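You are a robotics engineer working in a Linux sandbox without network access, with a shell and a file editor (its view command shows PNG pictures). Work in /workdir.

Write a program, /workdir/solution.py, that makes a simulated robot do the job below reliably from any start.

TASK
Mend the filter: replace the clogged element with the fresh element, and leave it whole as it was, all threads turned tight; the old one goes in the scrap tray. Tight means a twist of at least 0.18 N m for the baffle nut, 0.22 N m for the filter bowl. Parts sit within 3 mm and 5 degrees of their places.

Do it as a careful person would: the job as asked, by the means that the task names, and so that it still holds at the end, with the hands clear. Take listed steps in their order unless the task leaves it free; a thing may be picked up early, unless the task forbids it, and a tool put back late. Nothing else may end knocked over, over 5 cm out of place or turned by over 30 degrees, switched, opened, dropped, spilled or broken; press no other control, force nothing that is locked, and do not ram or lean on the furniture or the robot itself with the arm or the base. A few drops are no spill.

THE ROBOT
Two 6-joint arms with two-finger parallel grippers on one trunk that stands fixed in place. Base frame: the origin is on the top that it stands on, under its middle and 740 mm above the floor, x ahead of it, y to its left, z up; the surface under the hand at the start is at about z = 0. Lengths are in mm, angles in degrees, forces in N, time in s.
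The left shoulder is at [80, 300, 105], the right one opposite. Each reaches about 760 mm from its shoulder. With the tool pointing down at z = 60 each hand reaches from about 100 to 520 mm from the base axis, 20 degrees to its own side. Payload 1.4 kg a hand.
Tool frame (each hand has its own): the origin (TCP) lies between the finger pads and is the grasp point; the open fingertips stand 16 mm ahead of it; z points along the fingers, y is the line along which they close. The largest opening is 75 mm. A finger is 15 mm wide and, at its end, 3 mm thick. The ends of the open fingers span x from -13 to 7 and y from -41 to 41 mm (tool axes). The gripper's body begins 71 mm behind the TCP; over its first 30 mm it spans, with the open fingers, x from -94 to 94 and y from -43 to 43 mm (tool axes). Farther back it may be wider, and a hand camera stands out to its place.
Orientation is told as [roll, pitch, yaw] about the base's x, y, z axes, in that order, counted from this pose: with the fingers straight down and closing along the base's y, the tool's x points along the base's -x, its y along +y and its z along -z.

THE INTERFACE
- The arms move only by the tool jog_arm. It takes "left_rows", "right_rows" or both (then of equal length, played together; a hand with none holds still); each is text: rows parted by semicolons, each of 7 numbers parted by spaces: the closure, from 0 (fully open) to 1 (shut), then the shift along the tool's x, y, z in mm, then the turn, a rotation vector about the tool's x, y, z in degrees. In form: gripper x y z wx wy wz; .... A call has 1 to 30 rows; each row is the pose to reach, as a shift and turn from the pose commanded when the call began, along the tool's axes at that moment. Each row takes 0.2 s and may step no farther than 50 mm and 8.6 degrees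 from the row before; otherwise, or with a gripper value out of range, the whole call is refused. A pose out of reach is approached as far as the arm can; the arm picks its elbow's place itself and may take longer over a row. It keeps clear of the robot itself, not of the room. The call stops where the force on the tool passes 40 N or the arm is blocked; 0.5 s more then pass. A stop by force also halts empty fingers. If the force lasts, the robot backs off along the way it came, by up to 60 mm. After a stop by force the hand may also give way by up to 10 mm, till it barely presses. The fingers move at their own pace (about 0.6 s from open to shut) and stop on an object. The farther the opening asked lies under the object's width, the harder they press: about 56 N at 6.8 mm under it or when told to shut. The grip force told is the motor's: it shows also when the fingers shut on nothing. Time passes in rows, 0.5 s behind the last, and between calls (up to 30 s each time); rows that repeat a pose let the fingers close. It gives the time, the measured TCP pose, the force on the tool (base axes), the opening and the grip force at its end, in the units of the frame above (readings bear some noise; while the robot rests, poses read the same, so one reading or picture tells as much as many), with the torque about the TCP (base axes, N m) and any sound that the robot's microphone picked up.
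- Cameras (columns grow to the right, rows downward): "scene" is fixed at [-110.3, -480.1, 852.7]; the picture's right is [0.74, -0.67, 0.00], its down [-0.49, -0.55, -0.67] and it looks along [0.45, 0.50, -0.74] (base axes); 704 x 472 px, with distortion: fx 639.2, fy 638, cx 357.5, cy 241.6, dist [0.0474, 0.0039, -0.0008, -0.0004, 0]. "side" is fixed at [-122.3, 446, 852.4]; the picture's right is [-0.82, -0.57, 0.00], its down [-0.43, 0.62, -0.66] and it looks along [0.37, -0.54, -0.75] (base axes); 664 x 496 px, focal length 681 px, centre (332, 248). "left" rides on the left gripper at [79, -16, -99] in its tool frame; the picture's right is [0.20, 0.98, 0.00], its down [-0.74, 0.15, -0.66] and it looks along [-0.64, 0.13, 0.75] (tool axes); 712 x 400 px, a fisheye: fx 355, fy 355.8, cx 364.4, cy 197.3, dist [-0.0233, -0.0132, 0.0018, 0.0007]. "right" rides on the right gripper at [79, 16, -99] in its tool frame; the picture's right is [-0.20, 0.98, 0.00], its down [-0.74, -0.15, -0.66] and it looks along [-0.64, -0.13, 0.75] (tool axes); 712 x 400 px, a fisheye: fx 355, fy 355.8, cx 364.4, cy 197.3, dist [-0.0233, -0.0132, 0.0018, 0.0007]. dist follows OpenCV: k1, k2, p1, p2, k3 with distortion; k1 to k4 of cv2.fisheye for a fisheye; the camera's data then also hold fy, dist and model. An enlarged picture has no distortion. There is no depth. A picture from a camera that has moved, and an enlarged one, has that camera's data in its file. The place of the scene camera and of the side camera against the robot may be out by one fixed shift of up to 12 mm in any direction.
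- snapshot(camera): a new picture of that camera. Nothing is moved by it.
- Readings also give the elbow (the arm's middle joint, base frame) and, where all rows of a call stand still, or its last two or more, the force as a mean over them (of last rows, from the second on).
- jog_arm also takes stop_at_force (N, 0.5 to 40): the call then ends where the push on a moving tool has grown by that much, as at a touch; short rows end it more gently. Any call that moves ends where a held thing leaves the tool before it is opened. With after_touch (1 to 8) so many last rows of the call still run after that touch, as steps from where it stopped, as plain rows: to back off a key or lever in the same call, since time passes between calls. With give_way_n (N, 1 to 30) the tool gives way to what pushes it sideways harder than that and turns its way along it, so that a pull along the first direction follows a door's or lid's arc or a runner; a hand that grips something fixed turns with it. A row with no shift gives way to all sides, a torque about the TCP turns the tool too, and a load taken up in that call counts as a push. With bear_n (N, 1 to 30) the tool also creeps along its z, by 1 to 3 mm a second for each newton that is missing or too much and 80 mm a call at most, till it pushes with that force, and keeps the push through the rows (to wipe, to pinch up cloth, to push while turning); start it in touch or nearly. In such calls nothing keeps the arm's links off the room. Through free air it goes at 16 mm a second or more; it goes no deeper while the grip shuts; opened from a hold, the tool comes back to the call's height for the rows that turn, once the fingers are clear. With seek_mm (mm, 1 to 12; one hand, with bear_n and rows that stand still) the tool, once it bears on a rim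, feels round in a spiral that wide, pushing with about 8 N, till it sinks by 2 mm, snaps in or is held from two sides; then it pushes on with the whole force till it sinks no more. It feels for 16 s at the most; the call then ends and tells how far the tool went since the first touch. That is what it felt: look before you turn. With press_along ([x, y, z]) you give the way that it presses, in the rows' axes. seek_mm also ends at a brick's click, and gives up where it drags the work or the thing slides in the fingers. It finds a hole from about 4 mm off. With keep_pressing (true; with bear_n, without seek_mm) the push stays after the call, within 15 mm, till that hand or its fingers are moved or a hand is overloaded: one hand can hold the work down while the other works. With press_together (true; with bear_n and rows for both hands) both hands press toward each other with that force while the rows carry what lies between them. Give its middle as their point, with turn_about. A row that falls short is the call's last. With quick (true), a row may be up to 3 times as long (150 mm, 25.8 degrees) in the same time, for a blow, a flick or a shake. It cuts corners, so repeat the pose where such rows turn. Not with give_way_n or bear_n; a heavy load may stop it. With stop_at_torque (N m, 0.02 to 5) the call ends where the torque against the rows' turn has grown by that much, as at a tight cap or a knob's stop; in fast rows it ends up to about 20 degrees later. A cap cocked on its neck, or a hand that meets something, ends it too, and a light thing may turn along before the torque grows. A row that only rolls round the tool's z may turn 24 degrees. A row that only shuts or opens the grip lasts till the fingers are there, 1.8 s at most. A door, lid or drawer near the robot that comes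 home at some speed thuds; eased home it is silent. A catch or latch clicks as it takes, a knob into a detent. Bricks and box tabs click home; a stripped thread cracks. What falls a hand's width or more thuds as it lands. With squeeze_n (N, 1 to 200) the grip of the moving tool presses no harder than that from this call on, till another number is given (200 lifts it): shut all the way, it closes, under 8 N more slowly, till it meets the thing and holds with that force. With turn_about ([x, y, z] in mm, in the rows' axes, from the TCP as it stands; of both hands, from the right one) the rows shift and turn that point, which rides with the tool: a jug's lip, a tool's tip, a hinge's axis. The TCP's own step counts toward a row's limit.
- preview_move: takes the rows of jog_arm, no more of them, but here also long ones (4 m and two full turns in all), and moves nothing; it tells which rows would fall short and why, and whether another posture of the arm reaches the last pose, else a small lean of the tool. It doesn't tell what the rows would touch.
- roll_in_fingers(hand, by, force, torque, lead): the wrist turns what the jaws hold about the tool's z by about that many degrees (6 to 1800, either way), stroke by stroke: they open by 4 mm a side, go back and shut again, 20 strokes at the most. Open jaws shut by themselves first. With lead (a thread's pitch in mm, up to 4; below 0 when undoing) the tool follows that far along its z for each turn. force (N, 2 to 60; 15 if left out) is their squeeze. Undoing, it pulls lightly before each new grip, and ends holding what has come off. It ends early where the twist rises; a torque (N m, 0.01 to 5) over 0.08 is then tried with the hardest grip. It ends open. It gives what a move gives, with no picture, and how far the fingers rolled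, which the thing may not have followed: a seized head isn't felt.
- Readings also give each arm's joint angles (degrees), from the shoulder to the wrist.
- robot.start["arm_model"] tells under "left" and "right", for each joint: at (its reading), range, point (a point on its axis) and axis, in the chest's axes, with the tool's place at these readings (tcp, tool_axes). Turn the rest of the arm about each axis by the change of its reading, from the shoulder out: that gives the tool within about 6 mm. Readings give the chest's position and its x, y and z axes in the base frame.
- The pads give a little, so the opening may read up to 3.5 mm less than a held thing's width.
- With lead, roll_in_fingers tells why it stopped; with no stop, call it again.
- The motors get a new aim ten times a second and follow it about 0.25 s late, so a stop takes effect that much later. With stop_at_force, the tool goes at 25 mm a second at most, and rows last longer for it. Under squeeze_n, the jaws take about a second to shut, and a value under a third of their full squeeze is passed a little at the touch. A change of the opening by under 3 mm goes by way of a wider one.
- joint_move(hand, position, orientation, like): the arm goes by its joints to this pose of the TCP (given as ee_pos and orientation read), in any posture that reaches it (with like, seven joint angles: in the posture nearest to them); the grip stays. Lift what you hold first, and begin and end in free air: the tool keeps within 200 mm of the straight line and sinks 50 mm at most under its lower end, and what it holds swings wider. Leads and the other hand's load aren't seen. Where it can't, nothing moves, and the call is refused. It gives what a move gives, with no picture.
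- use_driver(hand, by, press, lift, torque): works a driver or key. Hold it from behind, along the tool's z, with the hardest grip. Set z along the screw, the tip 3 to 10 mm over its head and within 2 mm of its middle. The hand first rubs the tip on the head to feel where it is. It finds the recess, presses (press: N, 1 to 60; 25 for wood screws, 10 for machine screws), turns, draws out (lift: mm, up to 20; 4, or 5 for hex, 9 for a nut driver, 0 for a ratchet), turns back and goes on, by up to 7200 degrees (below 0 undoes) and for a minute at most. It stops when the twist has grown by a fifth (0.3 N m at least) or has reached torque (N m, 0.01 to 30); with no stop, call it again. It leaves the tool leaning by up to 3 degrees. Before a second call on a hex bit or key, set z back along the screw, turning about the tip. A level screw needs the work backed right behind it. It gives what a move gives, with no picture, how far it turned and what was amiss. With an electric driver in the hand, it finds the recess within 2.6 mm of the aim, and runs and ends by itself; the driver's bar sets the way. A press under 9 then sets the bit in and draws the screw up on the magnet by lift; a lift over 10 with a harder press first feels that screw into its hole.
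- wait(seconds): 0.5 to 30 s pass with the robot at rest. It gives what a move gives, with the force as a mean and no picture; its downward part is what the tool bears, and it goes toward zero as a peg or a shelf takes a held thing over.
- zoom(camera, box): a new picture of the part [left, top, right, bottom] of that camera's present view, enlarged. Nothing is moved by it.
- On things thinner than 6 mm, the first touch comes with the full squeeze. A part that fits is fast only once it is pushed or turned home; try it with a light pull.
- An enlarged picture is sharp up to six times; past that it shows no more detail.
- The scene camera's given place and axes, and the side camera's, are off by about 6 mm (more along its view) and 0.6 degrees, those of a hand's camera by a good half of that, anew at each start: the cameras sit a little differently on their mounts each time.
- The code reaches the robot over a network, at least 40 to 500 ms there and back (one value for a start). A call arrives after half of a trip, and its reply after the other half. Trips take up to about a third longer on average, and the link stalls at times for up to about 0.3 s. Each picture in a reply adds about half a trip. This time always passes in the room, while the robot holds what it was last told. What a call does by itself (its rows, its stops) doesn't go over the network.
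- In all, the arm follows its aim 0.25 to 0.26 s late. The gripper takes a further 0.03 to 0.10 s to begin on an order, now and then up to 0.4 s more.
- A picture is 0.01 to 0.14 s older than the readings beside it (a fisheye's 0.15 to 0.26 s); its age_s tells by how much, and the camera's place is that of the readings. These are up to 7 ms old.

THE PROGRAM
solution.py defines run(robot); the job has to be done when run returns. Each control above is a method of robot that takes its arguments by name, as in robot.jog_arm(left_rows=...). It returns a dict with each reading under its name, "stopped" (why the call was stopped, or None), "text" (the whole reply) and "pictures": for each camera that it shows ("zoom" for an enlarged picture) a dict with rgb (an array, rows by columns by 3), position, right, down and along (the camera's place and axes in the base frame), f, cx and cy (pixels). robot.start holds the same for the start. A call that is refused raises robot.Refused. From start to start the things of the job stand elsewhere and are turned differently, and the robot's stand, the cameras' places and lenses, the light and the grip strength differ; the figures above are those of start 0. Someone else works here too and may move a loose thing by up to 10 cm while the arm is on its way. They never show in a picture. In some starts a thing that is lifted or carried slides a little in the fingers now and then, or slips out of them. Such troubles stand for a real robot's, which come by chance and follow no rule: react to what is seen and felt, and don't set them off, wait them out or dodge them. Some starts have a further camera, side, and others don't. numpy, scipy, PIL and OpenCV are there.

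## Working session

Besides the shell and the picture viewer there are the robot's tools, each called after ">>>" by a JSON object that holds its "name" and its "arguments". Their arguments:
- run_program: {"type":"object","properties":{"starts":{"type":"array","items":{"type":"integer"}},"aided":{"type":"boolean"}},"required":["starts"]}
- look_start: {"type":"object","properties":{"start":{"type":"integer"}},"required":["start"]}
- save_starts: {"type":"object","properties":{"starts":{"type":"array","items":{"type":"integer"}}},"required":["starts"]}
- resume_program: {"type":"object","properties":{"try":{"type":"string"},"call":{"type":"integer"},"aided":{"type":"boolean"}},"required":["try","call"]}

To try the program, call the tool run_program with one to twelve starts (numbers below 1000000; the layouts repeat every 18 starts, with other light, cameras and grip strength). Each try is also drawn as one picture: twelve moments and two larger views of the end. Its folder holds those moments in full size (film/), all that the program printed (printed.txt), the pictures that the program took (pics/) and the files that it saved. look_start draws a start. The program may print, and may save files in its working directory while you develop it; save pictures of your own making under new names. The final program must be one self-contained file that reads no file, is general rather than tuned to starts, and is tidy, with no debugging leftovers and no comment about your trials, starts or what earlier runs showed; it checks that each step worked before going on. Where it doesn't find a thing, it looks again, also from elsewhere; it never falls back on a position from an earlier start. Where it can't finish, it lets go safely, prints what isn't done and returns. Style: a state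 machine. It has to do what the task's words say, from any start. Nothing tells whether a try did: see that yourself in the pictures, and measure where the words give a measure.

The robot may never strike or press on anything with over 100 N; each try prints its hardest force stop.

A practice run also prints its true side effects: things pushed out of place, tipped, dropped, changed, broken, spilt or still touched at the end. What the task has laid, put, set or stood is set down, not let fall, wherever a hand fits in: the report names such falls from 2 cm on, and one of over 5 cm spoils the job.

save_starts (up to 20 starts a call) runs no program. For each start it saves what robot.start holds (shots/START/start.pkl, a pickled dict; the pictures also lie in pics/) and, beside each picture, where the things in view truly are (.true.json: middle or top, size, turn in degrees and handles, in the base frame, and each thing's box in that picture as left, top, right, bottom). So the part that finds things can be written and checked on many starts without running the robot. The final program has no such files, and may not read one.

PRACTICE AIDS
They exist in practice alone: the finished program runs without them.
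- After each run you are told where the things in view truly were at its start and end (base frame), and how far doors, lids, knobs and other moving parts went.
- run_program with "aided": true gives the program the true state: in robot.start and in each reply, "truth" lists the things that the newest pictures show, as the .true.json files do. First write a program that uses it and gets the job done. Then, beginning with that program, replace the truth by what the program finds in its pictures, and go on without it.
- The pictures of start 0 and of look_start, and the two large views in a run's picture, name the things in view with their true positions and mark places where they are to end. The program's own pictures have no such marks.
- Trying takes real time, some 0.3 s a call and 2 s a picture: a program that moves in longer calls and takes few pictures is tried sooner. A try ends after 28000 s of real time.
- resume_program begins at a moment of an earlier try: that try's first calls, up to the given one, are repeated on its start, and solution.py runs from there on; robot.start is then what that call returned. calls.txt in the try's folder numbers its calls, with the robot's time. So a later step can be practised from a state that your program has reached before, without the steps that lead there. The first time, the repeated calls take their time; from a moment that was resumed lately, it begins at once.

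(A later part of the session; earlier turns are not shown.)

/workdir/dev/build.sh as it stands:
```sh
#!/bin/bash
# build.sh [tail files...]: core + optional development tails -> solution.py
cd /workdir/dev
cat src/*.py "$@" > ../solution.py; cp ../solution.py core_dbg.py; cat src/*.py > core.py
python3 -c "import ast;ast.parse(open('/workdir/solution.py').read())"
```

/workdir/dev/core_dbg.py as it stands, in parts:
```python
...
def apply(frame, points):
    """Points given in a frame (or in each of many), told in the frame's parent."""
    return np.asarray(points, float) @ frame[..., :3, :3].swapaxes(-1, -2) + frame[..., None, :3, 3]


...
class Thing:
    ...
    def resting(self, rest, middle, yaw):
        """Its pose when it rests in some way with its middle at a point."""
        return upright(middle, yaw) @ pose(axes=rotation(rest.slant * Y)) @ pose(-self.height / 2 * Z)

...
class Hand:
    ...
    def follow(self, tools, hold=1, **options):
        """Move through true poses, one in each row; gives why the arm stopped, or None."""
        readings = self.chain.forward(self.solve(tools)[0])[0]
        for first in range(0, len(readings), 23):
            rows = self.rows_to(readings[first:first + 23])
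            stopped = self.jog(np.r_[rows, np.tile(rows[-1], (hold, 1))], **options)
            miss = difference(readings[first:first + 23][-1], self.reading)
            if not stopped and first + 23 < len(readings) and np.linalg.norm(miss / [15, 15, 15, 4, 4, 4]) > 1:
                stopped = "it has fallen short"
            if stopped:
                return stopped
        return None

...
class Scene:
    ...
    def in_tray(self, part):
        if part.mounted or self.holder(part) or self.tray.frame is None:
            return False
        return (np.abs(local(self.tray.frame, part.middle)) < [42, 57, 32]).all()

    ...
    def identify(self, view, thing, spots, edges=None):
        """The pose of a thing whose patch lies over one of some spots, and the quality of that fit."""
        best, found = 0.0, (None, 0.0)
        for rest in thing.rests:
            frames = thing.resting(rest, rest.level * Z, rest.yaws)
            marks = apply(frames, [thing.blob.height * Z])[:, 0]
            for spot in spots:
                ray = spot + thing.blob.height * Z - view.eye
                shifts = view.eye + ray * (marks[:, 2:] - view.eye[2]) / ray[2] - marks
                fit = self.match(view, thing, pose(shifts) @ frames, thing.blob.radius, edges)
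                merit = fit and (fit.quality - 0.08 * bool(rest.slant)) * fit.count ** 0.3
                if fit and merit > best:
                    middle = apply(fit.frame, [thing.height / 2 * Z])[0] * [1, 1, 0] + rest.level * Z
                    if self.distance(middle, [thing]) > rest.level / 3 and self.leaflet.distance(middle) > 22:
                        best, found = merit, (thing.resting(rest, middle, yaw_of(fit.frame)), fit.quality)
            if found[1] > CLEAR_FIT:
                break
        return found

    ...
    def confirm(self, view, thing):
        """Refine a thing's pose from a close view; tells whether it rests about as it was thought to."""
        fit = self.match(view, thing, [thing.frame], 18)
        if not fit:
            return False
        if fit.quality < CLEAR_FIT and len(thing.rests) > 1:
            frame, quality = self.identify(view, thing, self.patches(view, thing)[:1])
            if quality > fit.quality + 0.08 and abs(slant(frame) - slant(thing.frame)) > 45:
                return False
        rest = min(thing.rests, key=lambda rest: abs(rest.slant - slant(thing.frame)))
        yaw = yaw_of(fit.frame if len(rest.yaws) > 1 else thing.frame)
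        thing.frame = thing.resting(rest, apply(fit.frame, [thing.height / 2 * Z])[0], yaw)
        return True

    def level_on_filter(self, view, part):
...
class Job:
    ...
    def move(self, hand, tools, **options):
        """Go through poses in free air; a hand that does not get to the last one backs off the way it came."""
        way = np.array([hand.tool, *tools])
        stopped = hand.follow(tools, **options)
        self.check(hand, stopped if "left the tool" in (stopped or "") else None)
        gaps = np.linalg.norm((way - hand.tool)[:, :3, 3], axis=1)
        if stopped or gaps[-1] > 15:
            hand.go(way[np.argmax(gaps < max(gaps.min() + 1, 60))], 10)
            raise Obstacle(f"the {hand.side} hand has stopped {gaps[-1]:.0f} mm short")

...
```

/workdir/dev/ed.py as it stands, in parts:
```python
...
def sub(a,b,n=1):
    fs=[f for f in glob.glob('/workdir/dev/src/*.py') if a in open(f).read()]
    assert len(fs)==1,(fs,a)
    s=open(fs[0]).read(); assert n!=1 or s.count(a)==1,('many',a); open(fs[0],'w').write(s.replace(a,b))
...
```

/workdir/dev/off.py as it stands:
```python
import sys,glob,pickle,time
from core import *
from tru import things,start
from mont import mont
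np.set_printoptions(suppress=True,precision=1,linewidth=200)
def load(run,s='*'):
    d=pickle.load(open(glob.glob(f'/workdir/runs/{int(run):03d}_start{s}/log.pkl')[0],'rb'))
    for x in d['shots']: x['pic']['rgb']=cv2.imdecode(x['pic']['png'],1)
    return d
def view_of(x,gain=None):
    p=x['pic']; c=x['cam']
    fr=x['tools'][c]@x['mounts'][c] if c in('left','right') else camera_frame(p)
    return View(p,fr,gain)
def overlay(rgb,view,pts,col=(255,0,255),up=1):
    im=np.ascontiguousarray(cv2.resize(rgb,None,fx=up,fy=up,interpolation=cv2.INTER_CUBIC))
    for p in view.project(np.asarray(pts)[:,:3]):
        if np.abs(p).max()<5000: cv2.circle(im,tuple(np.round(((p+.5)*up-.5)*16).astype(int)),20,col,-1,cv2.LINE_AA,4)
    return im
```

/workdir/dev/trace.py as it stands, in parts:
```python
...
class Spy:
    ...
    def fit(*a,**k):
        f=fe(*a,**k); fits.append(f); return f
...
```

```bash
cd /workdir/dev; cat ed.py; python3 - <<'E'
from ed import *
sub('''        thing.frame = thing.resting(rest, apply(fit.frame, [thing.height / 2 * Z])[0], yaw)
        return True
''','''        middle = apply(fit.frame, [thing.height / 2 * Z])[0]
        thing.frame = thing.resting(rest, middle * [1, 1, 0] if thing is self.tray else middle, yaw)
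        return True
''')
sub('< [42, 57, 32]).all()','< [42, 57, 38]).all()')
sub('miss / [15, 15, 15, 4, 4, 4]) > 1','miss / [25, 25, 25, 6, 6, 6]) > 1')
sub('if stopped or gaps[-1] > 15:','if stopped or gaps[-1] > 20:')
E
diff -r src src_037; ./build.sh trace.py
```

```text
import glob
def sub(a,b,n=1):
    fs=[f for f in glob.glob('/workdir/dev/src/*.py') if a in open(f).read()]
    assert len(fs)==1,(fs,a)
    s=open(fs[0]).read(); assert n!=1 or s.count(a)==1,('many',a); open(fs[0],'w').write(s.replace(a,b))
def cut(a,z,b):
    "replace from a up to (not including) z"
    fs=[f for f in glob.glob('/workdir/dev/src/*.py') if a in open(f).read()]
    assert len(fs)==1,(fs,a)
    s=open(fs[0]).read(); assert s.count(a)==1,('many',a); i=s.index(a); j=s.index(z,i+1) if z else len(s); open(fs[0],'w').write(s[:i]+b+s[j:])
diff -r src/04_arm.py src_037/04_arm.py
252c252
<             if not stopped and first + 23 < len(readings) and np.linalg.norm(miss / [25, 25, 25, 6, 6, 6]) > 1:
---
>             if not stopped and first + 23 < len(readings) and np.linalg.norm(miss / [15, 15, 15, 4, 4, 4]) > 1:
diff -r src/05_scene.py src_037/05_scene.py
75c75
<         return (np.abs(local(self.tray.frame, part.middle)) < [42, 57, 38]).all()
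---
>         return (np.abs(local(self.tray.frame, part.middle)) < [42, 57, 32]).all()
174,175c174
<         middle = apply(fit.frame, [thing.height / 2 * Z])[0]
<         thing.frame = thing.resting(rest, middle * [1, 1, 0] if thing is self.tray else middle, yaw)
---
>         thing.frame = thing.resting(rest, apply(fit.frame, [thing.height / 2 * Z])[0], yaw)
diff -r src/06_job.py src_037/06_job.py
162c162
<         if stopped or gaps[-1] > 20:
---
>         if stopped or gaps[-1] > 15:
```

```bash
cd /workdir/dev; export OMP_NUM_THREADS=1; nproc; (timeout 500 python3 mock.py '[0,7,17]' 3 2>&1 | tail -12)
```

```text
1
The filter is mended.
0 bow:r14/-88 m10 | @280,-240 | nut:r0/-88 m11 | @130,-90 | clo:l14/0 m9 | @290,160 | fre:r7/40 m10 | nut:r0/0 m11 | bow:r14/0 m11 calls 260 pv 57 t 638 cpu 6 [(14, 'FIT_BOWL', 'r'), (14, 'FIT_FRESH', 'r'), (14, 'FIT_NUT', 'r')] park []
The filter is mended.
7 bow:r0/-88 m12 | @130,-90 | nut:r0/-88 m12 | @280,-300 | clo:r14/0 m8 | @290,110 | fre:r7/10 m11 | nut:r0/0 m12 | bow:r0/0 m12 calls 259 pv 57 t 645 cpu 6 [(14, 'FIT_BOWL', 'r'), (14, 'FIT_FRESH', 'r'), (14, 'FIT_NUT', 'r')] park []
The filter is mended.
17 bow:r14/-88 m10 | @355,-240 | nut:r0/-88 m11 | @130,-90 | clo:l14/0 m9 | @290,160 | fre:r-15/-40 m7 | nut:r0/0 m11 | bow:r14/0 m10 calls 260 pv 60 t 640 cpu 5 [(14, 'FIT_BOWL', 'r'), (14, 'FIT_FRESH', 'r'), (14, 'FIT_NUT', 'r')] park []
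```

>>> {"name": "run_program", "arguments": {"starts": [235,236,237,238,239,240,241,242,243,244,245,246], "aided": true}}

```text
start 235: the program ran to its end; ended at 714 s after 407 calls; force stops 0; side effects: none; picture: runs/041_start235/film.png
truly, at the start (base frame, mm): fresh element middle [399.0, -196.0, 20.0], turned -103.0 degrees; baffle nut middle [280.0, -110.0, 99.0], turned -90.0 degrees; filter bowl middle [280.0, -110.0, 99.0], turned -90.0 degrees; clogged element middle [280.0, -110.0, 70.0], turned -90.0 degrees; scrap tray top [290.0, 110.0, 4.0], turned -90.0 degrees; scrap tray middle [290.0, 110.0, 13.0], turned -90.0 degrees; leaflet middle [621.0, -136.0, 133.0], turned -86.0 degrees
truly, at the end (base frame, mm): fresh element middle [280.0, -110.0, 70.0], turned -78.0 degrees; baffle nut middle [280.0, -110.0, 99.0], turned -5.0 degrees; filter bowl middle [280.0, -110.0, 99.0], turned 58.0 degrees; clogged element middle [293.0, 117.0, 24.0], turned -70.0 degrees; scrap tray top [290.0, 110.0, 4.0], turned -90.0 degrees; scrap tray middle [290.0, 110.0, 13.0], turned -90.0 degrees
The filter is mended.

start 236: the program ran to its end; ended at 6 s after 2 calls; force stops 0; side effects: none; picture: runs/041_start236/film.png
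truly, at the start (base frame, mm): fresh element middle [59.0, -68.0, 20.0], turned 98.0 degrees; baffle nut middle [180.0, -10.0, 99.0], turned -90.0 degrees; filter bowl middle [180.0, -10.0, 99.0], turned -90.0 degrees; clogged element middle [180.0, -10.0, 70.0], turned -90.0 degrees; scrap tray top [190.0, 210.0, 4.0], turned -90.0 degrees; scrap tray middle [190.0, 210.0, 13.0], turned -90.0 degrees; leaflet middle [391.0, 44.0, 133.0], turned -85.0 degrees
truly, at the end (base frame, mm): fresh element middle [59.0, -68.0, 20.0], turned 98.0 degrees; baffle nut middle [180.0, -10.0, 99.0], turned -90.0 degrees; filter bowl middle [180.0, -10.0, 99.0], turned -90.0 degrees; clogged element middle [180.0, -10.0, 70.0], turned -90.0 degrees; scrap tray top [190.0, 210.0, 4.0], turned -90.0 degrees; scrap tray middle [190.0, 210.0, 13.0], turned -90.0 degrees; leaflet middle [391.0, 44.0, 133.0], turned -85.0 degrees
Setback in 'find the filter, the scrap tray and the fresh element': the left hand finds no way back
Setback in 'find the filter, the scrap tray and the fresh element': the left hand finds no way back
Setback in 'find the filter, the scrap tray and the fresh element': the left hand finds no way back
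Setback in 'find the filter, the scrap tray and the fresh element': the left hand finds no way back
Setback in 'find the filter, the scrap tray and the fresh element': the left hand finds no way back
Setback in 'find the filter, the scrap tray and the fresh element': the left hand finds no way back
Setback in 'find the filter, the scrap tray and the fresh element': the left hand finds no way back
Setback in 'find the filter, the scrap tray and the fresh element': the left hand finds no way back
Setback in withdrawing: the left hand finds no way back
Not done: find the filter, the scrap tray and the fresh element; take the filter bowl off; take the baffle nut off; put the clogged element in the scrap tray; put the fresh element in; screw the baffle nut on tight; screw the filter bowl on tight; see that the clogged element is still in the scrap tray

start 237: the program ran to its end; ended at 853 s after 455 calls; force stops 0; side effects: none; picture: runs/041_start237/film.png
truly, at the start (base frame, mm): fresh element middle [197.0, -160.0, 20.0], turned -177.0 degrees; baffle nut middle [280.0, -10.0, 99.0], turned -90.0 degrees; filter bowl middle [280.0, -10.0, 99.0], turned -90.0 degrees; clogged element middle [280.0, -10.0, 70.0], turned -90.0 degrees; scrap tray top [290.0, 210.0, 4.0], turned -90.0 degrees; scrap tray middle [290.0, 210.0, 13.0], turned -90.0 degrees; leaflet middle [478.0, 9.0, 133.0], turned -91.0 degrees
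truly, at the end (base frame, mm): fresh element middle [279.0, -10.0, 70.0], turned -147.0 degrees; baffle nut middle [280.0, -10.0, 99.0], turned -5.0 degrees; filter bowl middle [280.0, -10.0, 99.0], turned -30.0 degrees; clogged element middle [291.0, 212.0, 24.0], turned -57.0 degrees; scrap tray top [290.0, 210.0, 4.0], turned -90.0 degrees; scrap tray middle [290.0, 210.0, 13.0], turned -90.0 degrees
Setback in 'screw the baffle nut on tight': the grip on the baffle nut is 30 mm wide
The filter is mended.

start 238: the program ran to its end; ended at 811 s after 421 calls; force stops 0; side effects: none; picture: runs/041_start238/film.png
truly, at the start (base frame, mm): fresh element middle [274.0, -221.0, 20.0], turned 144.0 degrees; baffle nut middle [230.0, -110.0, 99.0], turned -90.0 degrees; filter bowl middle [230.0, -110.0, 99.0], turned -90.0 degrees; clogged element middle [230.0, -110.0, 70.0], turned -90.0 degrees; scrap tray top [240.0, 110.0, 4.0], turned -90.0 degrees; leaflet middle [510.0, -205.0, 133.0], turned -104.0 degrees; scrap tray middle [240.0, 110.0, 13.0], turned -90.0 degrees
truly, at the end (base frame, mm): fresh element middle [230.0, -110.0, 70.0], turned 123.0 degrees; baffle nut middle [230.0, -110.0, 99.0], turned -4.0 degrees; filter bowl middle [230.0, -110.0, 99.0], turned 34.0 degrees; clogged element middle [242.0, 109.0, 24.0], turned -69.0 degrees; scrap tray top [240.0, 110.0, 4.0], turned -90.0 degrees; scrap tray middle [240.0, 110.0, 13.0], turned -90.0 degrees; leaflet middle [510.0, -205.0, 133.0], turned -104.0 degrees
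The filter is mended.

start 239: the program ran to its end; ended at 720 s after 421 calls; force stops 0; side effects: none; picture: runs/041_start239/film.png
truly, at the start (base frame, mm): fresh element middle [169.0, -119.0, 20.0], turned -60.0 degrees; baffle nut middle [280.0, -10.0, 99.0], turned -90.0 degrees; filter bowl middle [280.0, -10.0, 99.0], turned -90.0 degrees; clogged element middle [280.0, -10.0, 70.0], turned -90.0 degrees; scrap tray top [290.0, 210.0, 4.0], turned -90.0 degrees; scrap tray middle [290.0, 210.0, 13.0], turned -90.0 degrees; leaflet middle [627.0, -60.0, 133.0], turned -85.0 degrees
truly, at the end (base frame, mm): fresh element middle [280.0, -11.0, 70.0], turned -66.0 degrees; baffle nut middle [280.0, -10.0, 99.0], turned -6.0 degrees; filter bowl middle [280.0, -10.0, 99.0], turned 55.0 degrees; clogged element middle [297.0, 210.0, 24.0], turned -59.0 degrees; scrap tray top [290.0, 210.0, 4.0], turned -90.0 degrees; scrap tray middle [290.0, 210.0, 13.0], turned -90.0 degrees
The filter is mended.

start 240: the program ran to its end; ended at 711 s after 409 calls; force stops 0; side effects: none; picture: runs/041_start240/film.png
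truly, at the start (base frame, mm): fresh element middle [366.0, -116.0, 20.0], turned 38.0 degrees; baffle nut middle [280.0, -10.0, 99.0], turned -90.0 degrees; filter bowl middle [280.0, -10.0, 99.0], turned -90.0 degrees; clogged element middle [280.0, -10.0, 70.0], turned -90.0 degrees; scrap tray top [290.0, 210.0, 4.0], turned -90.0 degrees; scrap tray middle [290.0, 210.0, 13.0], turned -90.0 degrees; leaflet middle [583.0, -7.0, 133.0], turned -82.0 degrees
truly, at the end (base frame, mm): fresh element middle [280.0, -10.0, 70.0], turned 65.0 degrees; baffle nut middle [280.0, -10.0, 99.0], turned -6.0 degrees; filter bowl middle [280.0, -10.0, 99.0], turned -60.0 degrees; clogged element middle [293.0, 211.0, 24.0], turned -58.0 degrees; scrap tray top [290.0, 210.0, 4.0], turned -90.0 degrees; scrap tray middle [290.0, 210.0, 13.0], turned -90.0 degrees
The filter is mended.

start 241: the program ran to its end; ended at 826 s after 421 calls; force stops 0; side effects: none; picture: runs/041_start241/film.png
truly, at the start (base frame, mm): fresh element middle [398.0, -97.0, 20.0], turned -66.0 degrees; baffle nut middle [280.0, -110.0, 99.0], turned -90.0 degrees; filter bowl middle [280.0, -110.0, 99.0], turned -90.0 degrees; clogged element middle [280.0, -110.0, 70.0], turned -90.0 degrees; scrap tray top [290.0, 110.0, 4.0], turned -90.0 degrees; leaflet middle [554.0, -220.0, 133.0], turned -91.0 degrees; scrap tray middle [290.0, 110.0, 13.0], turned -90.0 degrees
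truly, at the end (base frame, mm): fresh element middle [280.0, -110.0, 70.0], turned -65.0 degrees; baffle nut middle [280.0, -110.0, 99.0], turned -3.0 degrees; filter bowl middle [280.0, -110.0, 99.0], turned 52.0 degrees; clogged element middle [291.0, 112.0, 24.0], turned -72.0 degrees; scrap tray top [290.0, 110.0, 4.0], turned -90.0 degrees; scrap tray middle [290.0, 110.0, 13.0], turned -90.0 degrees; leaflet middle [554.0, -220.0, 133.0], turned -91.0 degrees
The filter is mended.

start 242: the program ran to its end; ended at 770 s after 426 calls; force stops 0; side effects: none; picture: runs/041_start242/film.png
truly, at the start (base frame, mm): fresh element middle [224.0, -116.0, 20.0], turned 2.0 degrees; baffle nut middle [280.0, -10.0, 99.0], turned -90.0 degrees; filter bowl middle [280.0, -10.0, 99.0], turned -90.0 degrees; clogged element middle [280.0, -10.0, 70.0], turned -90.0 degrees; scrap tray top [290.0, 210.0, 4.0], turned -90.0 degrees; scrap tray middle [290.0, 210.0, 13.0], turned -90.0 degrees; leaflet middle [529.0, 96.0, 133.0], turned -72.0 degrees
truly, at the end (base frame, mm): fresh element middle [280.0, -10.0, 70.0], turned 8.0 degrees; baffle nut middle [280.0, -10.0, 99.0], turned 10.0 degrees; filter bowl middle [280.0, -10.0, 99.0], turned -10.0 degrees; clogged element middle [292.0, 212.0, 24.0], turned -60.0 degrees; scrap tray top [290.0, 210.0, 4.0], turned -90.0 degrees; scrap tray middle [290.0, 210.0, 13.0], turned -90.0 degrees; leaflet middle [529.0, 96.0, 133.0], turned -72.0 degrees
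The filter is mended.

start 243: the program ran to its end; ended at 1041 s after 576 calls; force stops 1, the hardest at 40 N; side effects: none; picture: runs/041_start243/film.png
truly, at the start (base frame, mm): fresh element middle [265.0, -134.0, 20.0], turned -141.0 degrees; baffle nut middle [280.0, -10.0, 99.0], turned -90.0 degrees; filter bowl middle [280.0, -10.0, 99.0], turned -90.0 degrees; clogged element middle [280.0, -10.0, 70.0], turned -90.0 degrees; scrap tray top [290.0, 210.0, 4.0], turned -90.0 degrees; scrap tray middle [290.0, 210.0, 13.0], turned -90.0 degrees; leaflet middle [500.0, -35.0, 133.0], turned -89.0 degrees
truly, at the end (base frame, mm): fresh element middle [280.0, -9.0, 70.0], turned -125.0 degrees; baffle nut middle [280.0, -10.0, 99.0], turned 54.0 degrees; filter bowl middle [280.0, -10.0, 99.0], turned 9.0 degrees; clogged element middle [292.0, 210.0, 24.0], turned -56.0 degrees; scrap tray top [290.0, 210.0, 4.0], turned -90.0 degrees; scrap tray middle [290.0, 210.0, 13.0], turned -90.0 degrees
Setback in 'take the filter bowl off': the grip on the filter bowl is 68 mm wide
Setback in 'take the filter bowl off': the grip on the filter bowl is 44 mm wide
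Setback in 'take the filter bowl off': the grip on the filter bowl is 68 mm wide
Setback in 'take the baffle nut off': the grip on the baffle nut is 32 mm wide
Setback in 'take the baffle nut off': the grip on the baffle nut is 32 mm wide
Setback in 'take the baffle nut off': the grip on the baffle nut is 32 mm wide
Setback in 'take the baffle nut off': the grip on the baffle nut is 32 mm wide
Setback in 'take the baffle nut off': the grip on the baffle nut is 32 mm wide
Setback in 'take the baffle nut off': the grip on the baffle nut is 32 mm wide
The filter is mended.

start 244: the program ran to its end; ended at 734 s after 418 calls; force stops 0; side effects: none; picture: runs/041_start244/film.png
truly, at the start (base frame, mm): fresh element middle [174.0, -126.0, 20.0], turned -112.0 degrees; baffle nut middle [230.0, -10.0, 99.0], turned -90.0 degrees; filter bowl middle [230.0, -10.0, 99.0], turned -90.0 degrees; clogged element middle [230.0, -10.0, 70.0], turned -90.0 degrees; scrap tray top [240.0, 210.0, 4.0], turned -90.0 degrees; scrap tray middle [240.0, 210.0, 13.0], turned -90.0 degrees; leaflet middle [470.0, 7.0, 133.0], turned -86.0 degrees
truly, at the end (base frame, mm): fresh element middle [230.0, -10.0, 70.0], turned -97.0 degrees; baffle nut middle [230.0, -10.0, 99.0], turned -4.0 degrees; filter bowl middle [230.0, -10.0, 99.0], turned 44.0 degrees; clogged element middle [241.0, 212.0, 24.0], turned -54.0 degrees; scrap tray top [240.0, 210.0, 4.0], turned -90.0 degrees; scrap tray middle [240.0, 210.0, 13.0], turned -90.0 degrees
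The filter is mended.

start 245: the program ran to its end; ended at 719 s after 412 calls; force stops 0; side effects: none; picture: runs/041_start245/film.png
truly, at the start (base frame, mm): fresh element middle [146.0, -235.0, 20.0], turned -163.0 degrees; baffle nut middle [180.0, -60.0, 99.0], turned -90.0 degrees; filter bowl middle [180.0, -60.0, 99.0], turned -90.0 degrees; clogged element middle [180.0, -60.0, 70.0], turned -90.0 degrees; scrap tray top [190.0, 160.0, 4.0], turned -90.0 degrees; leaflet middle [455.0, -118.0, 133.0], turned -85.0 degrees; scrap tray middle [190.0, 160.0, 13.0], turned -90.0 degrees
truly, at the end (base frame, mm): fresh element middle [180.0, -60.0, 70.0], turned -106.0 degrees; baffle nut middle [180.0, -60.0, 99.0], turned 14.0 degrees; filter bowl middle [180.0, -60.0, 99.0], turned 116.0 degrees; clogged element middle [195.0, 158.0, 24.0], turned -63.0 degrees; scrap tray top [190.0, 160.0, 4.0], turned -90.0 degrees; scrap tray middle [190.0, 160.0, 13.0], turned -90.0 degrees; leaflet middle [455.0, -118.0, 133.0], turned -85.0 degrees
The filter is mended.

start 246: the program ran to its end; ended at 798 s after 413 calls; force stops 0; side effects: none; picture: runs/041_start246/film.png
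truly, at the start (base frame, mm): fresh element middle [168.0, -110.0, 20.0], turned 66.0 degrees; baffle nut middle [230.0, 40.0, 99.0], turned -90.0 degrees; filter bowl middle [230.0, 40.0, 99.0], turned -90.0 degrees; clogged element middle [230.0, 40.0, 70.0], turned -90.0 degrees; scrap tray top [240.0, 260.0, 4.0], turned -90.0 degrees; scrap tray middle [240.0, 260.0, 13.0], turned -90.0 degrees; leaflet middle [492.0, -83.0, 133.0], turned -84.0 degrees
truly, at the end (base frame, mm): fresh element middle [230.0, 40.0, 70.0], turned 70.0 degrees; baffle nut middle [230.0, 40.0, 99.0], turned 2.0 degrees; filter bowl middle [230.0, 40.0, 99.0], turned 95.0 degrees; clogged element middle [245.0, 259.0, 24.0], turned -45.0 degrees; scrap tray top [240.0, 260.0, 4.0], turned -90.0 degrees; scrap tray middle [240.0, 260.0, 13.0], turned -90.0 degrees
The filter is mended.
```

```bash
cd /workdir/dev; cat sl.sh; cat ../runs/041_start236/log.txt | head -20 | cut -c1-200; cat ../runs/041_start236/calls.txt | cut -c1-200; echo; head -60 ../runs/041_start243/log.txt | cut -c1-190
```

```text
#!/bin/bash
# sl.sh RUN START from to : compact log lines between two call numbers
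awk -v a=${3:-0} -v b=${4:-99999} '{n=$1; if($1=="LAID"||$1=="!"||$1=="pv"||$1=="miss"||$1=="sound"||$1=="SETBACK")n=$2; if($1=="==")n=$3; if(n+0>=a&&n+0<=b)print}' /workdir/runs/$(printf %03d $1)_start$2/log.txt | sed -E 's/ +/ /g; s/\[ /[/g; s/; the commanded.*//' | grep -vE " (turn|let_go) " | cut -c1-${5:-190}
== SURVEY 0 cpu 0
SETBACK 2 the left hand finds no way back
== SURVEY 2 cpu 4
SETBACK 2 the left hand finds no way back
== SURVEY 2 cpu 6
SETBACK 2 the left hand finds no way back
== SURVEY 2 cpu 8
SETBACK 2 the left hand finds no way back
== SURVEY 2 cpu 9
SETBACK 2 the left hand finds no way back
== SURVEY 2 cpu 11
SETBACK 2 the left hand finds no way back
== SURVEY 2 cpu 13
SETBACK 2 the left hand finds no way back
== SURVEY 2 cpu 15
SETBACK 2 the left hand finds no way back
END 2 5.9 Tue Dec 22 14:06:47 2026 Tue Dec 22 14:07:14 2026
1 1.8 s preview_move
2 5.9 s jog_arm

== SURVEY 0 cpu 0
17 26s find_fingers  True [ 79.6  14.9 -94.9]
19 26s spot filter True q0.83 n148 me [0. 0. 0.] t0 true None
19 26s correct  True R[ -16.6 -291.6  153.8] y100 l1 w75.1 F[1 0 1] Mz0.03 d [-0.2 -5.1  8.5  0.9  0.1 -0.1] q0.84 n151
19 26s spot tray False q0.37 n17 me None true [ 10. 220.  13.] t0
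19 26s spot fresh True q0.17 n17 me [ -10.9 -133.8   20. ] t0 true [ -15. -124.   20.] t0
22 32s correct  False R[ -18.  -285.9  145.1] y61 l0 w75.1 F[ 0 -1  0] Mz0.04 d [ 0.  0.  0.  0. -0. -0.] q0.55 n28
22 32s spot tray False me None true [ 10. 220.  13.] t0
25 35s correct  True R[ -19.7 -271.5  144.1] y16 l1 w75.1 F[0 1 1] Mz0.00 d [-3.4 14.6 -0.3 -0.3 -0.5  0.3] q0.87 n90
25 35s spot tray False me None true [ 10. 220.  13.] t0
28 40s correct  True R[-74.9 -88.2 145.1] y54 l2 w75.1 F[-1  0 -1] Mz-0.01 d [-2.7 19.7 -5.4 -1.4 -0.7  0.1] q0.81 n83
31 44s correct  True R[-75.6 -37.  148. ] y5 l1 w75.1 F[ 0 -1 -1] Mz0.00 d [-0.1  5.5 -1.9  0.  -0.7  0. ] q0.95 n122
34 49s correct  True R[-12.4 -89.4 147.4] y104 l1 w75.1 F[1 1 0] Mz0.01 d [ 3.  -6.9 -0.2 -0.3  0.4  0. ] q0.95 n110
48 68s find_fingers  True [ 77.5 -15.9 -94.3]
50 68s correct  True L[-29.3 287.8 146.8] y-99 l4 w75.0 F[1 0 1] Mz0.01 d [-14.4   8.5   1.7  -1.5  -2.7   1.4] q0.97 n168
50 68s spot tray True q0.94 n75 me [  3.5 219.5   0. ] t0 true [ 10. 220.  13.] t0
53 73s correct  True L[-18.8 279.1 143.3] y-60 l1 w75.0 F[-1  0 -1] Mz-0.02 d [ 0.1  0.7 -0.7  0.1  0.  -0. ] q0.98 n43
56 76s correct  True L[-15.8 280.4 145. ] y-15 l0 w75.0 F[-1  0  0] Mz0.00 d [ 0.   1.6 -0.2  0.2 -0.3 -0.2] q0.93 n100
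59 81s correct  True L[-75.9 102.8 146.5] y-53 l0 w75.0 F[-2  3 -1] Mz0.02 d [-0.5 -2.7 -3.3  0.6 -0.   0.1] q0.97 n105
62 85s correct  True L[-17.7  82.  148.6] y-104 l2 w75.0 F[-1  1 -2] Mz0.02 d [-1.2 -0.8 -2.1  0.   0.1 -0.2] q0.92 n130
65 90s correct  True L[-72.   43.2 152.2] y-4 l3 w75.0 F[-1  1 -1] Mz-0.02 d [ 1.4  1.7  1.   0.5 -0.2  0.1] q0.95 n123
== REMOVE_BOWL 65 cpu 10
73 108s approach   right tilt 0 aside -88 merit 11 rank 0
74 108s correct  True R[  1.5   2.  163.2] y-33 l2 w75.1 F[0 0 0] Mz0.03 d [ 1.   0.8 -0.6  0.4 -0.4 -0.3] q0.84 n75
77 113s correct  True R[ 7.3  9.5 95.3] y-33 l0 w75.1 F[0 2 5] Mz0.02 d [ 6.9  8.6 -0.5  0.1 -0.1  0.1] q0.79 n68
80 118s grip bowl  R[ 0.3  0.7 94.5] y-33 l1 w53.9 F[ 0 -1 10] Mz0.11 hold [-0.2 -0.7 44.4] -0 1
81 124s turn bowl  R[-8.2  0.9 97. ] y141 l1 w54.2 F[-4 -1  9] Mz-0.12 b175 g27
86 132s grip bowl  R[-2.3  1.6 92.9] y-33 l1 w57.4 F[-4 -1 12] Mz-0.02 hold [-2.8 -0.5 41.9] -1 1
87 137s turn bowl  R[-2.7 -2.  95.4] y142 l1 w56.1 F[-7  3 18] Mz-0.09 b349 g27
     ! 88 stopped in row 1 (right hand): the force on the tool passed its limit at 40 N (the readings are from after the
92 145s grip bowl ! R[-1.6 -3.5 90.4] y-33 l1 w68.0 F[-4 -7 -1] Mz-0.08
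SETBACK 92 the grip on the filter bowl is 68 mm wide
94 148s lift   R[  3.8   3.1 135.4] y-34 l1 w74.8 F[1 0 0] Mz0.02
94 148s let_go   R[  3.8   3.1 135.4] y-34 l1 w74.8 F[1 0 0] Mz0.02
== REMOVE_BOWL 94 cpu 11
97 151s approach   right tilt 7 aside -88 merit 11 rank 0
98 151s correct  True R[ -4.7   1.7 170.6] y-33 l7 w74.8 F[-1 -1 -1] Mz0.02 d [-0.7 -0.  -0.3  0.   0.2  0. ] q0.90 n78
101 156s correct  True R[-1.   3.4 95.2] y-33 l7 w74.8 F[1 0 5] Mz0.00 d [-0.1  2.2 -0.3 -0.1 -0.1  0. ] q0.83 n72
104 161s grip bowl  R[-1.3  3.3 94.6] y-33 l6 w57.1 F[0 0 7] Mz-0.01 hold [-2.9 -0.8 42.6] 6 1
105 167s turn bowl  R[-5.6 -0.5 96.6] y143 l8 w57.1 F[-1  5  8] Mz-0.08 b525 g25
     sound 106 ["as the arm can: row 1 (row 1: the arm can't take that pose from this posture; short by 0.0 mm and 3.0 degrees)"]
     ! 110 stopped in row 1 (right hand): the held thing left the tool; the commanded pose is now the measured one
110 176s grip bowl ! R[ 18.2 -11.3  86.8] y-35 l11 w43.9 F[3 1 0] Mz0.06
SETBACK 110 the grip on the filter bowl is 44 mm wide
112 179s lift   R[ 16.1 -13.1 129.9] y-35 l11 w74.9 F[-1  0  0] Mz0.01
112 179s let_go   R[ 16.1 -13.1 129.9] y-35 l11 w74.9 F[-1  0  0] Mz0.01
== REMOVE_BOWL 112 cpu 13
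115 182s approach   right tilt 14 aside -88 merit 10 rank 0
116 182s correct  True R[ -5.1   1.  168. ] y-33 l14 w74.9 F[ 0 -1 -1] Mz0.00 d [-1.3 -0.4 -1.  -0.1  0.5  0. ] q0.83 n62
119 187s correct  True R[-3.3  4.7 92.4] y-33 l15 w74.9 F[0 0 3] Mz-0.03 d [-1.3  3.1 -1.7 -0.9 -0.6  0. ] q0.84 n58
122 192s grip bowl ! R[-4.1 -0.3 91. ] y-33 l13 w67.5 F[-6 -6 -1] Mz0.04
SETBACK 122 the grip on the filter bowl is 68 mm wide
124 196s lift   R[ -2.1  -1.  133.8] y-33 l14 w74.9 F[-3 -4 -2] Mz0.06
124 196s let_go   R[ -2.1  -1.  133.8] y-33 l14 w74.9 F[-3 -4 -2] Mz0.06
== REMOVE_BOWL 124 cpu 13
     pv 130 row 1: joint 4, 6 at its end 
133 215s approach   left tilt 14 aside -88 merit 8 rank 0
134 215s correct  True L[  3.9  -1.2 167.1] y-142 l17 w75.0 F[0 1 0] Mz0.02 d [ 1.2 -0.5 -0.3 -0.  -0.2  0. ] q0.88 n50
137 220s correct  True L[-0.7  1.8 92.9] y-142 l14 w75.0 F[-1  0  0] Mz-0.01 d [-0.6  0.7  1.   0.  -0.1 -0. ] q0.88 n59
139 224s grip bowl  L[ 2.4  1.  90.6] y-142 l14 w54.4 F[0 0 1] Mz-0.05 hold [-2.5  0.1 37.7] 14 -0
```

View /workdir/runs/041_start236/film.png

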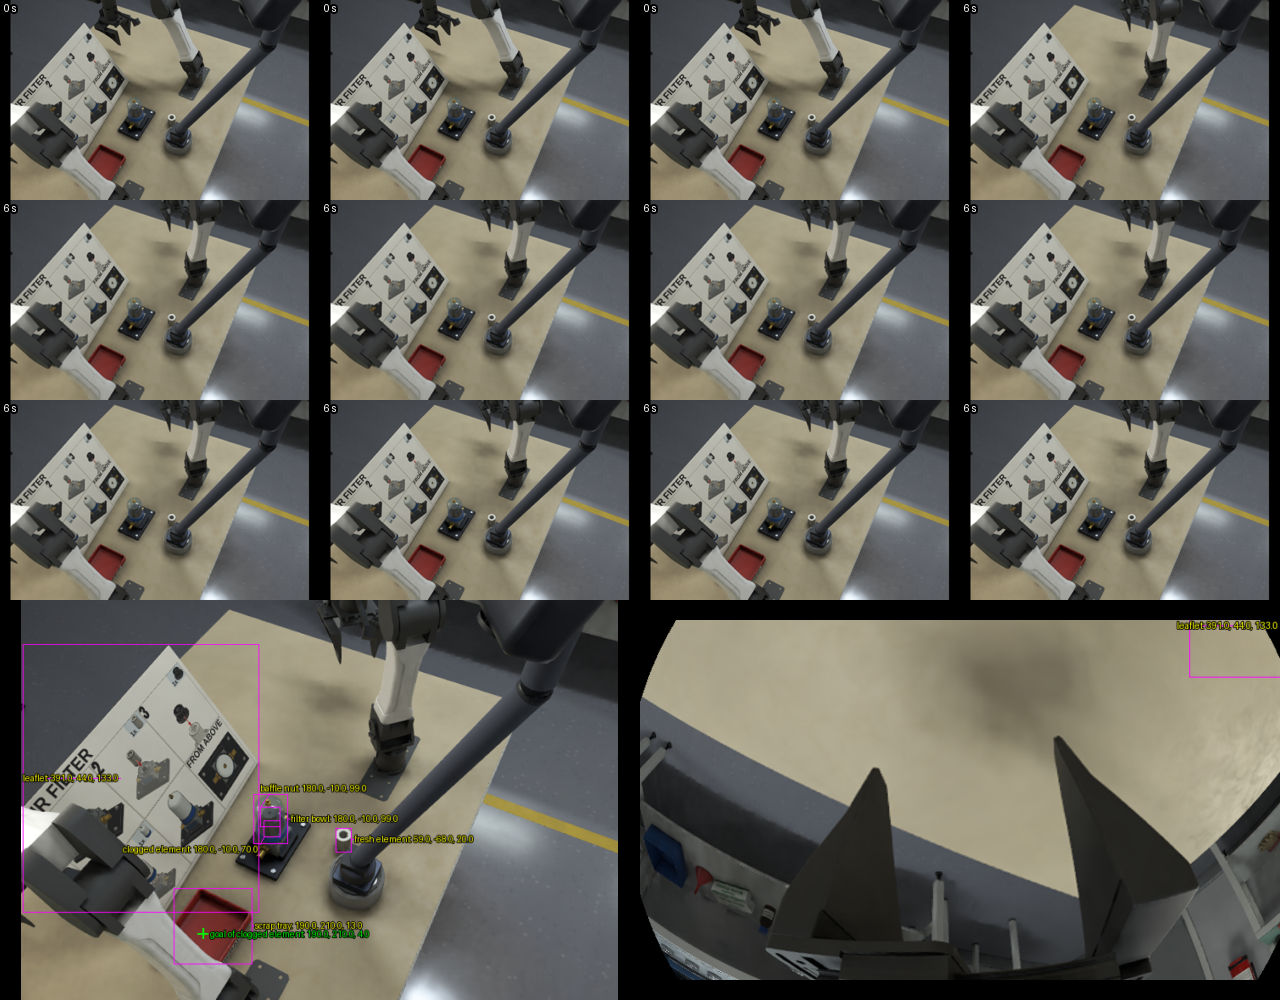

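>>> {"name": "save_starts", "arguments": {"starts": [236,1010,1028,1046,1064,1082,1100,1118,1136,1154,1172,1190,1208,1226,1244,1262,1280,1298,1316,1334]}}

```text
shots/236: start.pkl, pics/000_scene.true.json, pics/000_right.true.json, pics/000_left.true.json, pics/000_side.true.json
shots/1010: start.pkl, pics/000_scene.true.json, pics/000_right.true.json, pics/000_left.true.json, pics/000_side.true.json
shots/1028: start.pkl, pics/000_scene.true.json, pics/000_right.true.json, pics/000_left.true.json, pics/000_side.true.json
shots/1046: start.pkl, pics/000_scene.true.json, pics/000_right.true.json, pics/000_left.true.json, pics/000_side.true.json
shots/1064: start.pkl, pics/000_scene.true.json, pics/000_right.true.json, pics/000_left.true.json, pics/000_side.true.json
shots/1082: start.pkl, pics/000_scene.true.json, pics/000_right.true.json, pics/000_left.true.json, pics/000_side.true.json
shots/1100: start.pkl, pics/000_scene.true.json, pics/000_right.true.json, pics/000_left.true.json, pics/000_side.true.json
shots/1118: start.pkl, pics/000_scene.true.json, pics/000_right.true.json, pics/000_left.true.json, pics/000_side.true.json
shots/1136: start.pkl, pics/000_scene.true.json, pics/000_right.true.json, pics/000_left.true.json, pics/000_side.true.json
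shots/1154: start.pkl, pics/000_scene.true.json, pics/000_right.true.json, pics/000_left.true.json, pics/000_side.true.json
shots/1172: start.pkl, pics/000_scene.true.json, pics/000_right.true.json, pics/000_left.true.json, pics/000_side.true.json
shots/1190: start.pkl, pics/000_scene.true.json, pics/000_right.true.json, pics/000_left.true.json, pics/000_side.true.json
shots/1208: start.pkl, pics/000_scene.true.json, pics/000_right.true.json, pics/000_left.true.json, pics/000_side.true.json
shots/1226: start.pkl, pics/000_scene.true.json, pics/000_right.true.json, pics/000_left.true.json, pics/000_side.true.json
shots/1244: start.pkl, pics/000_scene.true.json, pics/000_right.true.json, pics/000_left.true.json, pics/000_side.true.json
shots/1262: start.pkl, pics/000_scene.true.json, pics/000_right.true.json, pics/000_left.true.json, pics/000_side.true.json
shots/1280: start.pkl, pics/000_scene.true.json, pics/000_right.true.json, pics/000_left.true.json, pics/000_side.true.json
shots/1298: start.pkl, pics/000_scene.true.json, pics/000_right.true.json, pics/000_left.true.json, pics/000_side.true.json
shots/1316: start.pkl, pics/000_scene.true.json, pics/000_right.true.json, pics/000_left.true.json, pics/000_side.true.json
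shots/1334: start.pkl, pics/000_scene.true.json, pics/000_right.true.json, pics/000_left.true.json, pics/000_side.true.json
```

```bash
cd /workdir/dev; cat tru.py; cat mock.py; cat rep.py; ls ../shots | tr '\n' ' '
```

```text
import json,glob,pickle,numpy as np
def things(s):
    T={}
    for f in glob.glob(f'/workdir/shots/{s}/pics/*.true.json'):
        for t in json.load(open(f))['things']:
            if 'centre' in t: T[t['name']]=t
    return T
def start(s): return pickle.load(open(f'/workdir/shots/{s}/start.pkl','rb'))
if __name__=='__main__':
  for s in list(range(18))+[18,19,20,30]:
    T=things(s); d=start(s); g=lambda n:[int(v) for v in T[n]['centre'][:2]] if n in T else None
    print(s,'F',g('filter bowl'),'E',g('fresh element'),'T',g('scrap tray'),'L',g('leaflet'),T['leaflet']['yaw'],'hands',np.round(d['left_ee_pos']).astype(int),np.round(d['right_ee_pos']).astype(int),'side' in d['pictures'])
import sys,time
from off import *
import core
class Ref(Exception): pass
class Mock:
    Refused=Ref
    def __init__(s,n):
        s.start=start(n); s.r={k:v for k,v in s.start.items() if k not in('pictures','arm_model')}; s.r['stopped']=None; s.t=0; s.n=0; s.worst=[]
    def preview_move(s,**kw):
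        side='left' if 'left_rows' in kw else 'right'; h=[h for h in s.job.hands if h.side==side][0]; s.pv=getattr(s,'pv',0)+1
        rows=np.array([[float(v) for v in r.split()] for r in kw[side+'_rows'].split(';')]); assert len(rows)<=30
        B=h.reading@pose(rows[:,1:4],rotation(rows[:,4:])); JO=h.chain.forward(h.chain.inverse(B)[0])[1]; m=-1 if side=='left' else 1
        def seg(p,a,b):
            d=b-a; t=np.clip(((p-a)*d).sum(-1)/(d*d).sum(-1),0,1); return np.linalg.norm(p-a-t[...,None]*d,axis=-1)
        P=apply(B,[[-11,34,-11],[-11,-34,-11],[-8,46,-64],[-8,-46,-64],[83,18*m,-139]])
        g=np.minimum.reduce([seg(P,JO[:,None,1],JO[:,None,2])+17]+[seg(P,o.chain.base,o.chain.base+Z*(38 if o is h else 200)) for o in s.job.hands]).min(1)-87
        return dict(text='ok' if g.min()>0 else 'fall short: row %d'%((g<=0).argmax()+1)+(' no clear posture' if g[-1]<0 else ''))
    def jog_arm(s,**kw):
        side='left' if 'left_rows' in kw else 'right'; h=[h for h in s.job.hands if h.side==side][0]
        rows=np.array([[float(v) for v in r.split()] for r in kw[side+'_rows'].split(';')]); assert len(rows)<=30
        P=np.concatenate([np.eye(4)[None],pose(rows[:,1:4],rotation(rows[:,4:]))]); d=difference(P[1:],P[:-1])
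        k=3 if kw.get('quick') else 1
        if np.linalg.norm(d[:,:3],axis=1).max()>50*k or np.linalg.norm(d[:,3:],axis=1).max()>8.6*k: raise Ref('row too long %s'%np.linalg.norm(d[:,3:],axis=1).round(1))
        T=h.reading@P[-1]; s.t+=0.2*len(rows)+0.9; s.n+=1; r=s.r; r['stopped']=None
        q,ok=h.chain.inverse(h.reading@P[1:])
        if not ok.all() or (q<h.chain.limits[:,0]).any() or (q>h.chain.limits[:,1]).any(): print('   LIMIT',side,s.state,q.min(0).round(),q.max(0).round())
        if 'bear_n' in kw and not rows[:,1:].any(): T=raised(T,-4)
        if 'stop_at_torque' in kw and h.load.backed_off<100: r['stopped']='torque'
        r[side+'_moment']=[0,0,r[side+'_moment'][2]+0.1 if len(rows)==4 else 0]
        r[side+'_ee_pos']=T[:3,3]; r[side+'_orientation']=Rotation.from_matrix(T[:3,:3]@FINGERS_DOWN).as_euler('xyz',degrees=True)
        if rows[0,0]>0.99:
            if r[side+'_gripper_width']!=getattr(h,'w',None):
                tcp=h.tool[:3,3]; p=min([p for p in s.job.scene.parts if p.frame is not None],key=lambda p:np.linalg.norm(p.frame[:3,3]+p.grip*Z-tcp)); h.w=r[side+'_gripper_width']=p.width
        else: r[side+'_gripper_width']=75*(1-rows[0,0])
        return dict(r)
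def go(n,seed=0,verbose=False):
    m=Mock(n); J=m.job=Job(m); S=J.scene; T=things(n); rng=np.random.default_rng(seed)
    g=lambda k,yaw=0:upright([*T[k]['centre'][:2],0],yaw)
    S.leaflet.frame=g('leaflet',T['leaflet']['yaw']+90); notes=[]
    def look_round(h):
        J.use(h)
        for l in h.lookouts[::-1]+h.lookouts: J.travel(h,l,40)
        S.filter.frame=g('filter bowl'); S.tray.frame=g('scrap tray'); S.fresh.frame=g('fresh element')
        for p in S.assembly()[1:]: S.mount(p)
        if seed: h.errors[:9]=rng.normal(size=9)*[*[1.7]*6,5,5,3]; h.locate()
        return []
    J.look_round=look_round; J.take_bearings=lambda *a:True; J.look_at=lambda *a:True; J.sits_on_filter=lambda *a:True; S.gauge=lambda h:True
    J.comes_up=lambda h: m.state.startswith('REM') and h.load.backed_off>=360*6/h.load.thread.pitch
    for k,f in list(J.states.items()):
        def w(k=k,f=f): m.state=k.name; return f()
        J.states[k]=w
    cg=J.reach_for
    def choose(p,*a):
        st=cg(p,*a); h=st.hand; notes.append('%s:%s%.0f/%.0f m%.0f'%(p.name.split()[p.name[0] in'fb' and p.name[1]!='r'][:3],h.side[0],tilt_of(st.hold),wrapped(bearing(st.frame[:3,0])-h.azimuth(st.frame[:3,3])),st.merit)); return st
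    J.reach_for=choose; rt=S.route
    def route(h,*a):
        t=rt(h,*a)
        if t is not None: c=S.clearance(h,t,h.opening); m.worst.append((round(c.min()),m.state,h.side[0]))
        return t
    S.route=route; sd=J.set_down
    def set_down(h,f): notes.append('@%.0f,%.0f'%tuple(f[:2,3])); sd(h,f)
    J.set_down=set_down
    t=time.time(); J.run(); print(n,' | '.join(notes),'calls',m.n,'pv',m.pv,'t %.0f'%m.t,'cpu %.0f'%(time.time()-t),sorted(m.worst)[:3],'park',[p.frame[:2,3].round() for p in()])
if __name__=='__main__':
    for n in eval(sys.argv[1]): go(n,int(sys.argv[2]) if len(sys.argv)>2 else 0)
"""replay helpers for trace logs"""
from off import *
import core
class R: pass
_S={}
_load=load
def load(run,s='*'):
    d=_load(run,s)
    for x in d['shots']: x['log']=d
    return d
def gain_of(x,h):
    d=x['log']; k='gain'+h.side
    if k not in d: d[k]=np.median([View(y['pic'],y['hands'][h.side]['tool']@y['hands'][h.side]['mount']).gain for y in d['shots'] if y['cam']==h.side and y['pic'].get('model')=='fisheye'][:3],0)
    return d[k]
def scene_at(x):
    if 'S' not in _S:
        r=R(); r.start=start(0); _S['S']=Scene([Hand(r,k) for k in('right','left')])
    S=_S['S']
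    for t in S.things:
        if t.name not in('shoulder','mast'): t.frame=x['frames'].get(t.name)
    for h in S.hands:
        d=x['hands'][h.side]; h.mount=d['mount'].copy();  h.errors=d['errors'].copy(); h.spread=d['spread'].copy(); h.reading=d['reading']; h.opening=d['opening']; h.hold=d['hold']
        h.load=next((p for p in S.parts if p.name==d['load']),None); h.angles=h.chain.inverse(h.reading[None])[0][0]; h.locate()
        h.errors[9:12]+=(d['tool']-h.tool)[:3,3]; h.errors[12:]+=difference(d['tool'],h.tool)[3:]; h.locate()
    h=next((h for h in S.hands if h.side==x['cam']),None); p=x['pic']
    v=View(p,h.tool@h.mount,None if p.get("model")=="fisheye" else gain_of(x,h)) if h else View(p,camera_frame(p))
    if h: h.zoom=lambda pts:v
    return S,h,v
def shot(d,n): return next(x for x in d['shots'] if x['n']==n)
fits=[]; _fe=core.fit_edges
def _fit(view,edges_at,*a,**k):
    f=_fe(view,edges_at,*a,**k); fits.append((f,edges_at(f.frame))); return f
core.fit_edges=_fit
def drawn(x,v,edges,size=520):
    rgb=x['pic']['rgb']; up=size/max(rgb.shape[:2]); im=np.ascontiguousarray(cv2.resize(rgb,None,fx=up,fy=up,interpolation=cv2.INTER_AREA if up<1 else cv2.INTER_CUBIC))
    if edges is None or not len(edges): return im
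    px,nm=edges_in_picture(v,edges); sc=v.pixels_per_mm(edges[:,:3].mean(0)); off,st=nearest_steps(v,edges[:,9].astype(int),px,nm,max(2,.8*sc)); ok=(abs(off)<max(1,.55*sc))&(st>.02)
    for p,o in zip(px,ok):
        if np.abs(p).max()<5000: cv2.circle(im,tuple(np.round(((p+.5)*up-.5)*16).astype(int)),20,(0,255,0) if o else(255,0,255),-1,cv2.LINE_AA,4)
    return im
def show(run,s,ns,cols=3,size=520):
    d=load(run,s); ims=[]; tags=[]
    for n in ns:
        x=shot(d,n); S,h,v=scene_at(x); del fits[:]; st=x['stack']; fr=v.frame.copy()
        if 'gauge' in st: r=S.gauge(h)
        elif 'look_at' in st:
            c=v.on_level([v.size/2],15)[0]; th=min([t for t in [S.tray,*S.parts] if t.frame is not None and t is not h.load],key=lambda t:np.linalg.norm(t.frame[:3,3]-c)+(t is S.tray and not h.load)*30); r=S.match(v,th,[th.frame],18)
        elif S.filter.frame is not None: r=S.correct(h,v,whole_filter_edges if st[0]=='SURVEY' else None)
        v.frame=fr; f,e=fits[-1] if fits else(None,None)
        ims.append(drawn(x,v,e,size)); tags.append('%d %s '%(n,st[-1])+('q%.2f n%d'%(f.quality,f.count) if f else ''))
    mont(ims,cols=cols,tags=tags)
if __name__=='__main__': show(sys.argv[1],sys.argv[2],eval(sys.argv[3]),*[int(a) for a in sys.argv[4:]])
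0 1 10 1010 1028 1046 1064 1082 11 1100 1118 1136 1154 1172 1190 12 1208 1226 1244 1262 1280 1298 13 1316 1334 14 15 16 17 18 19 2 20 21 22 23 236 24 25 26 27 28 29 3 30 31 32 33 34 35 4 5 6 7 8 9 
```

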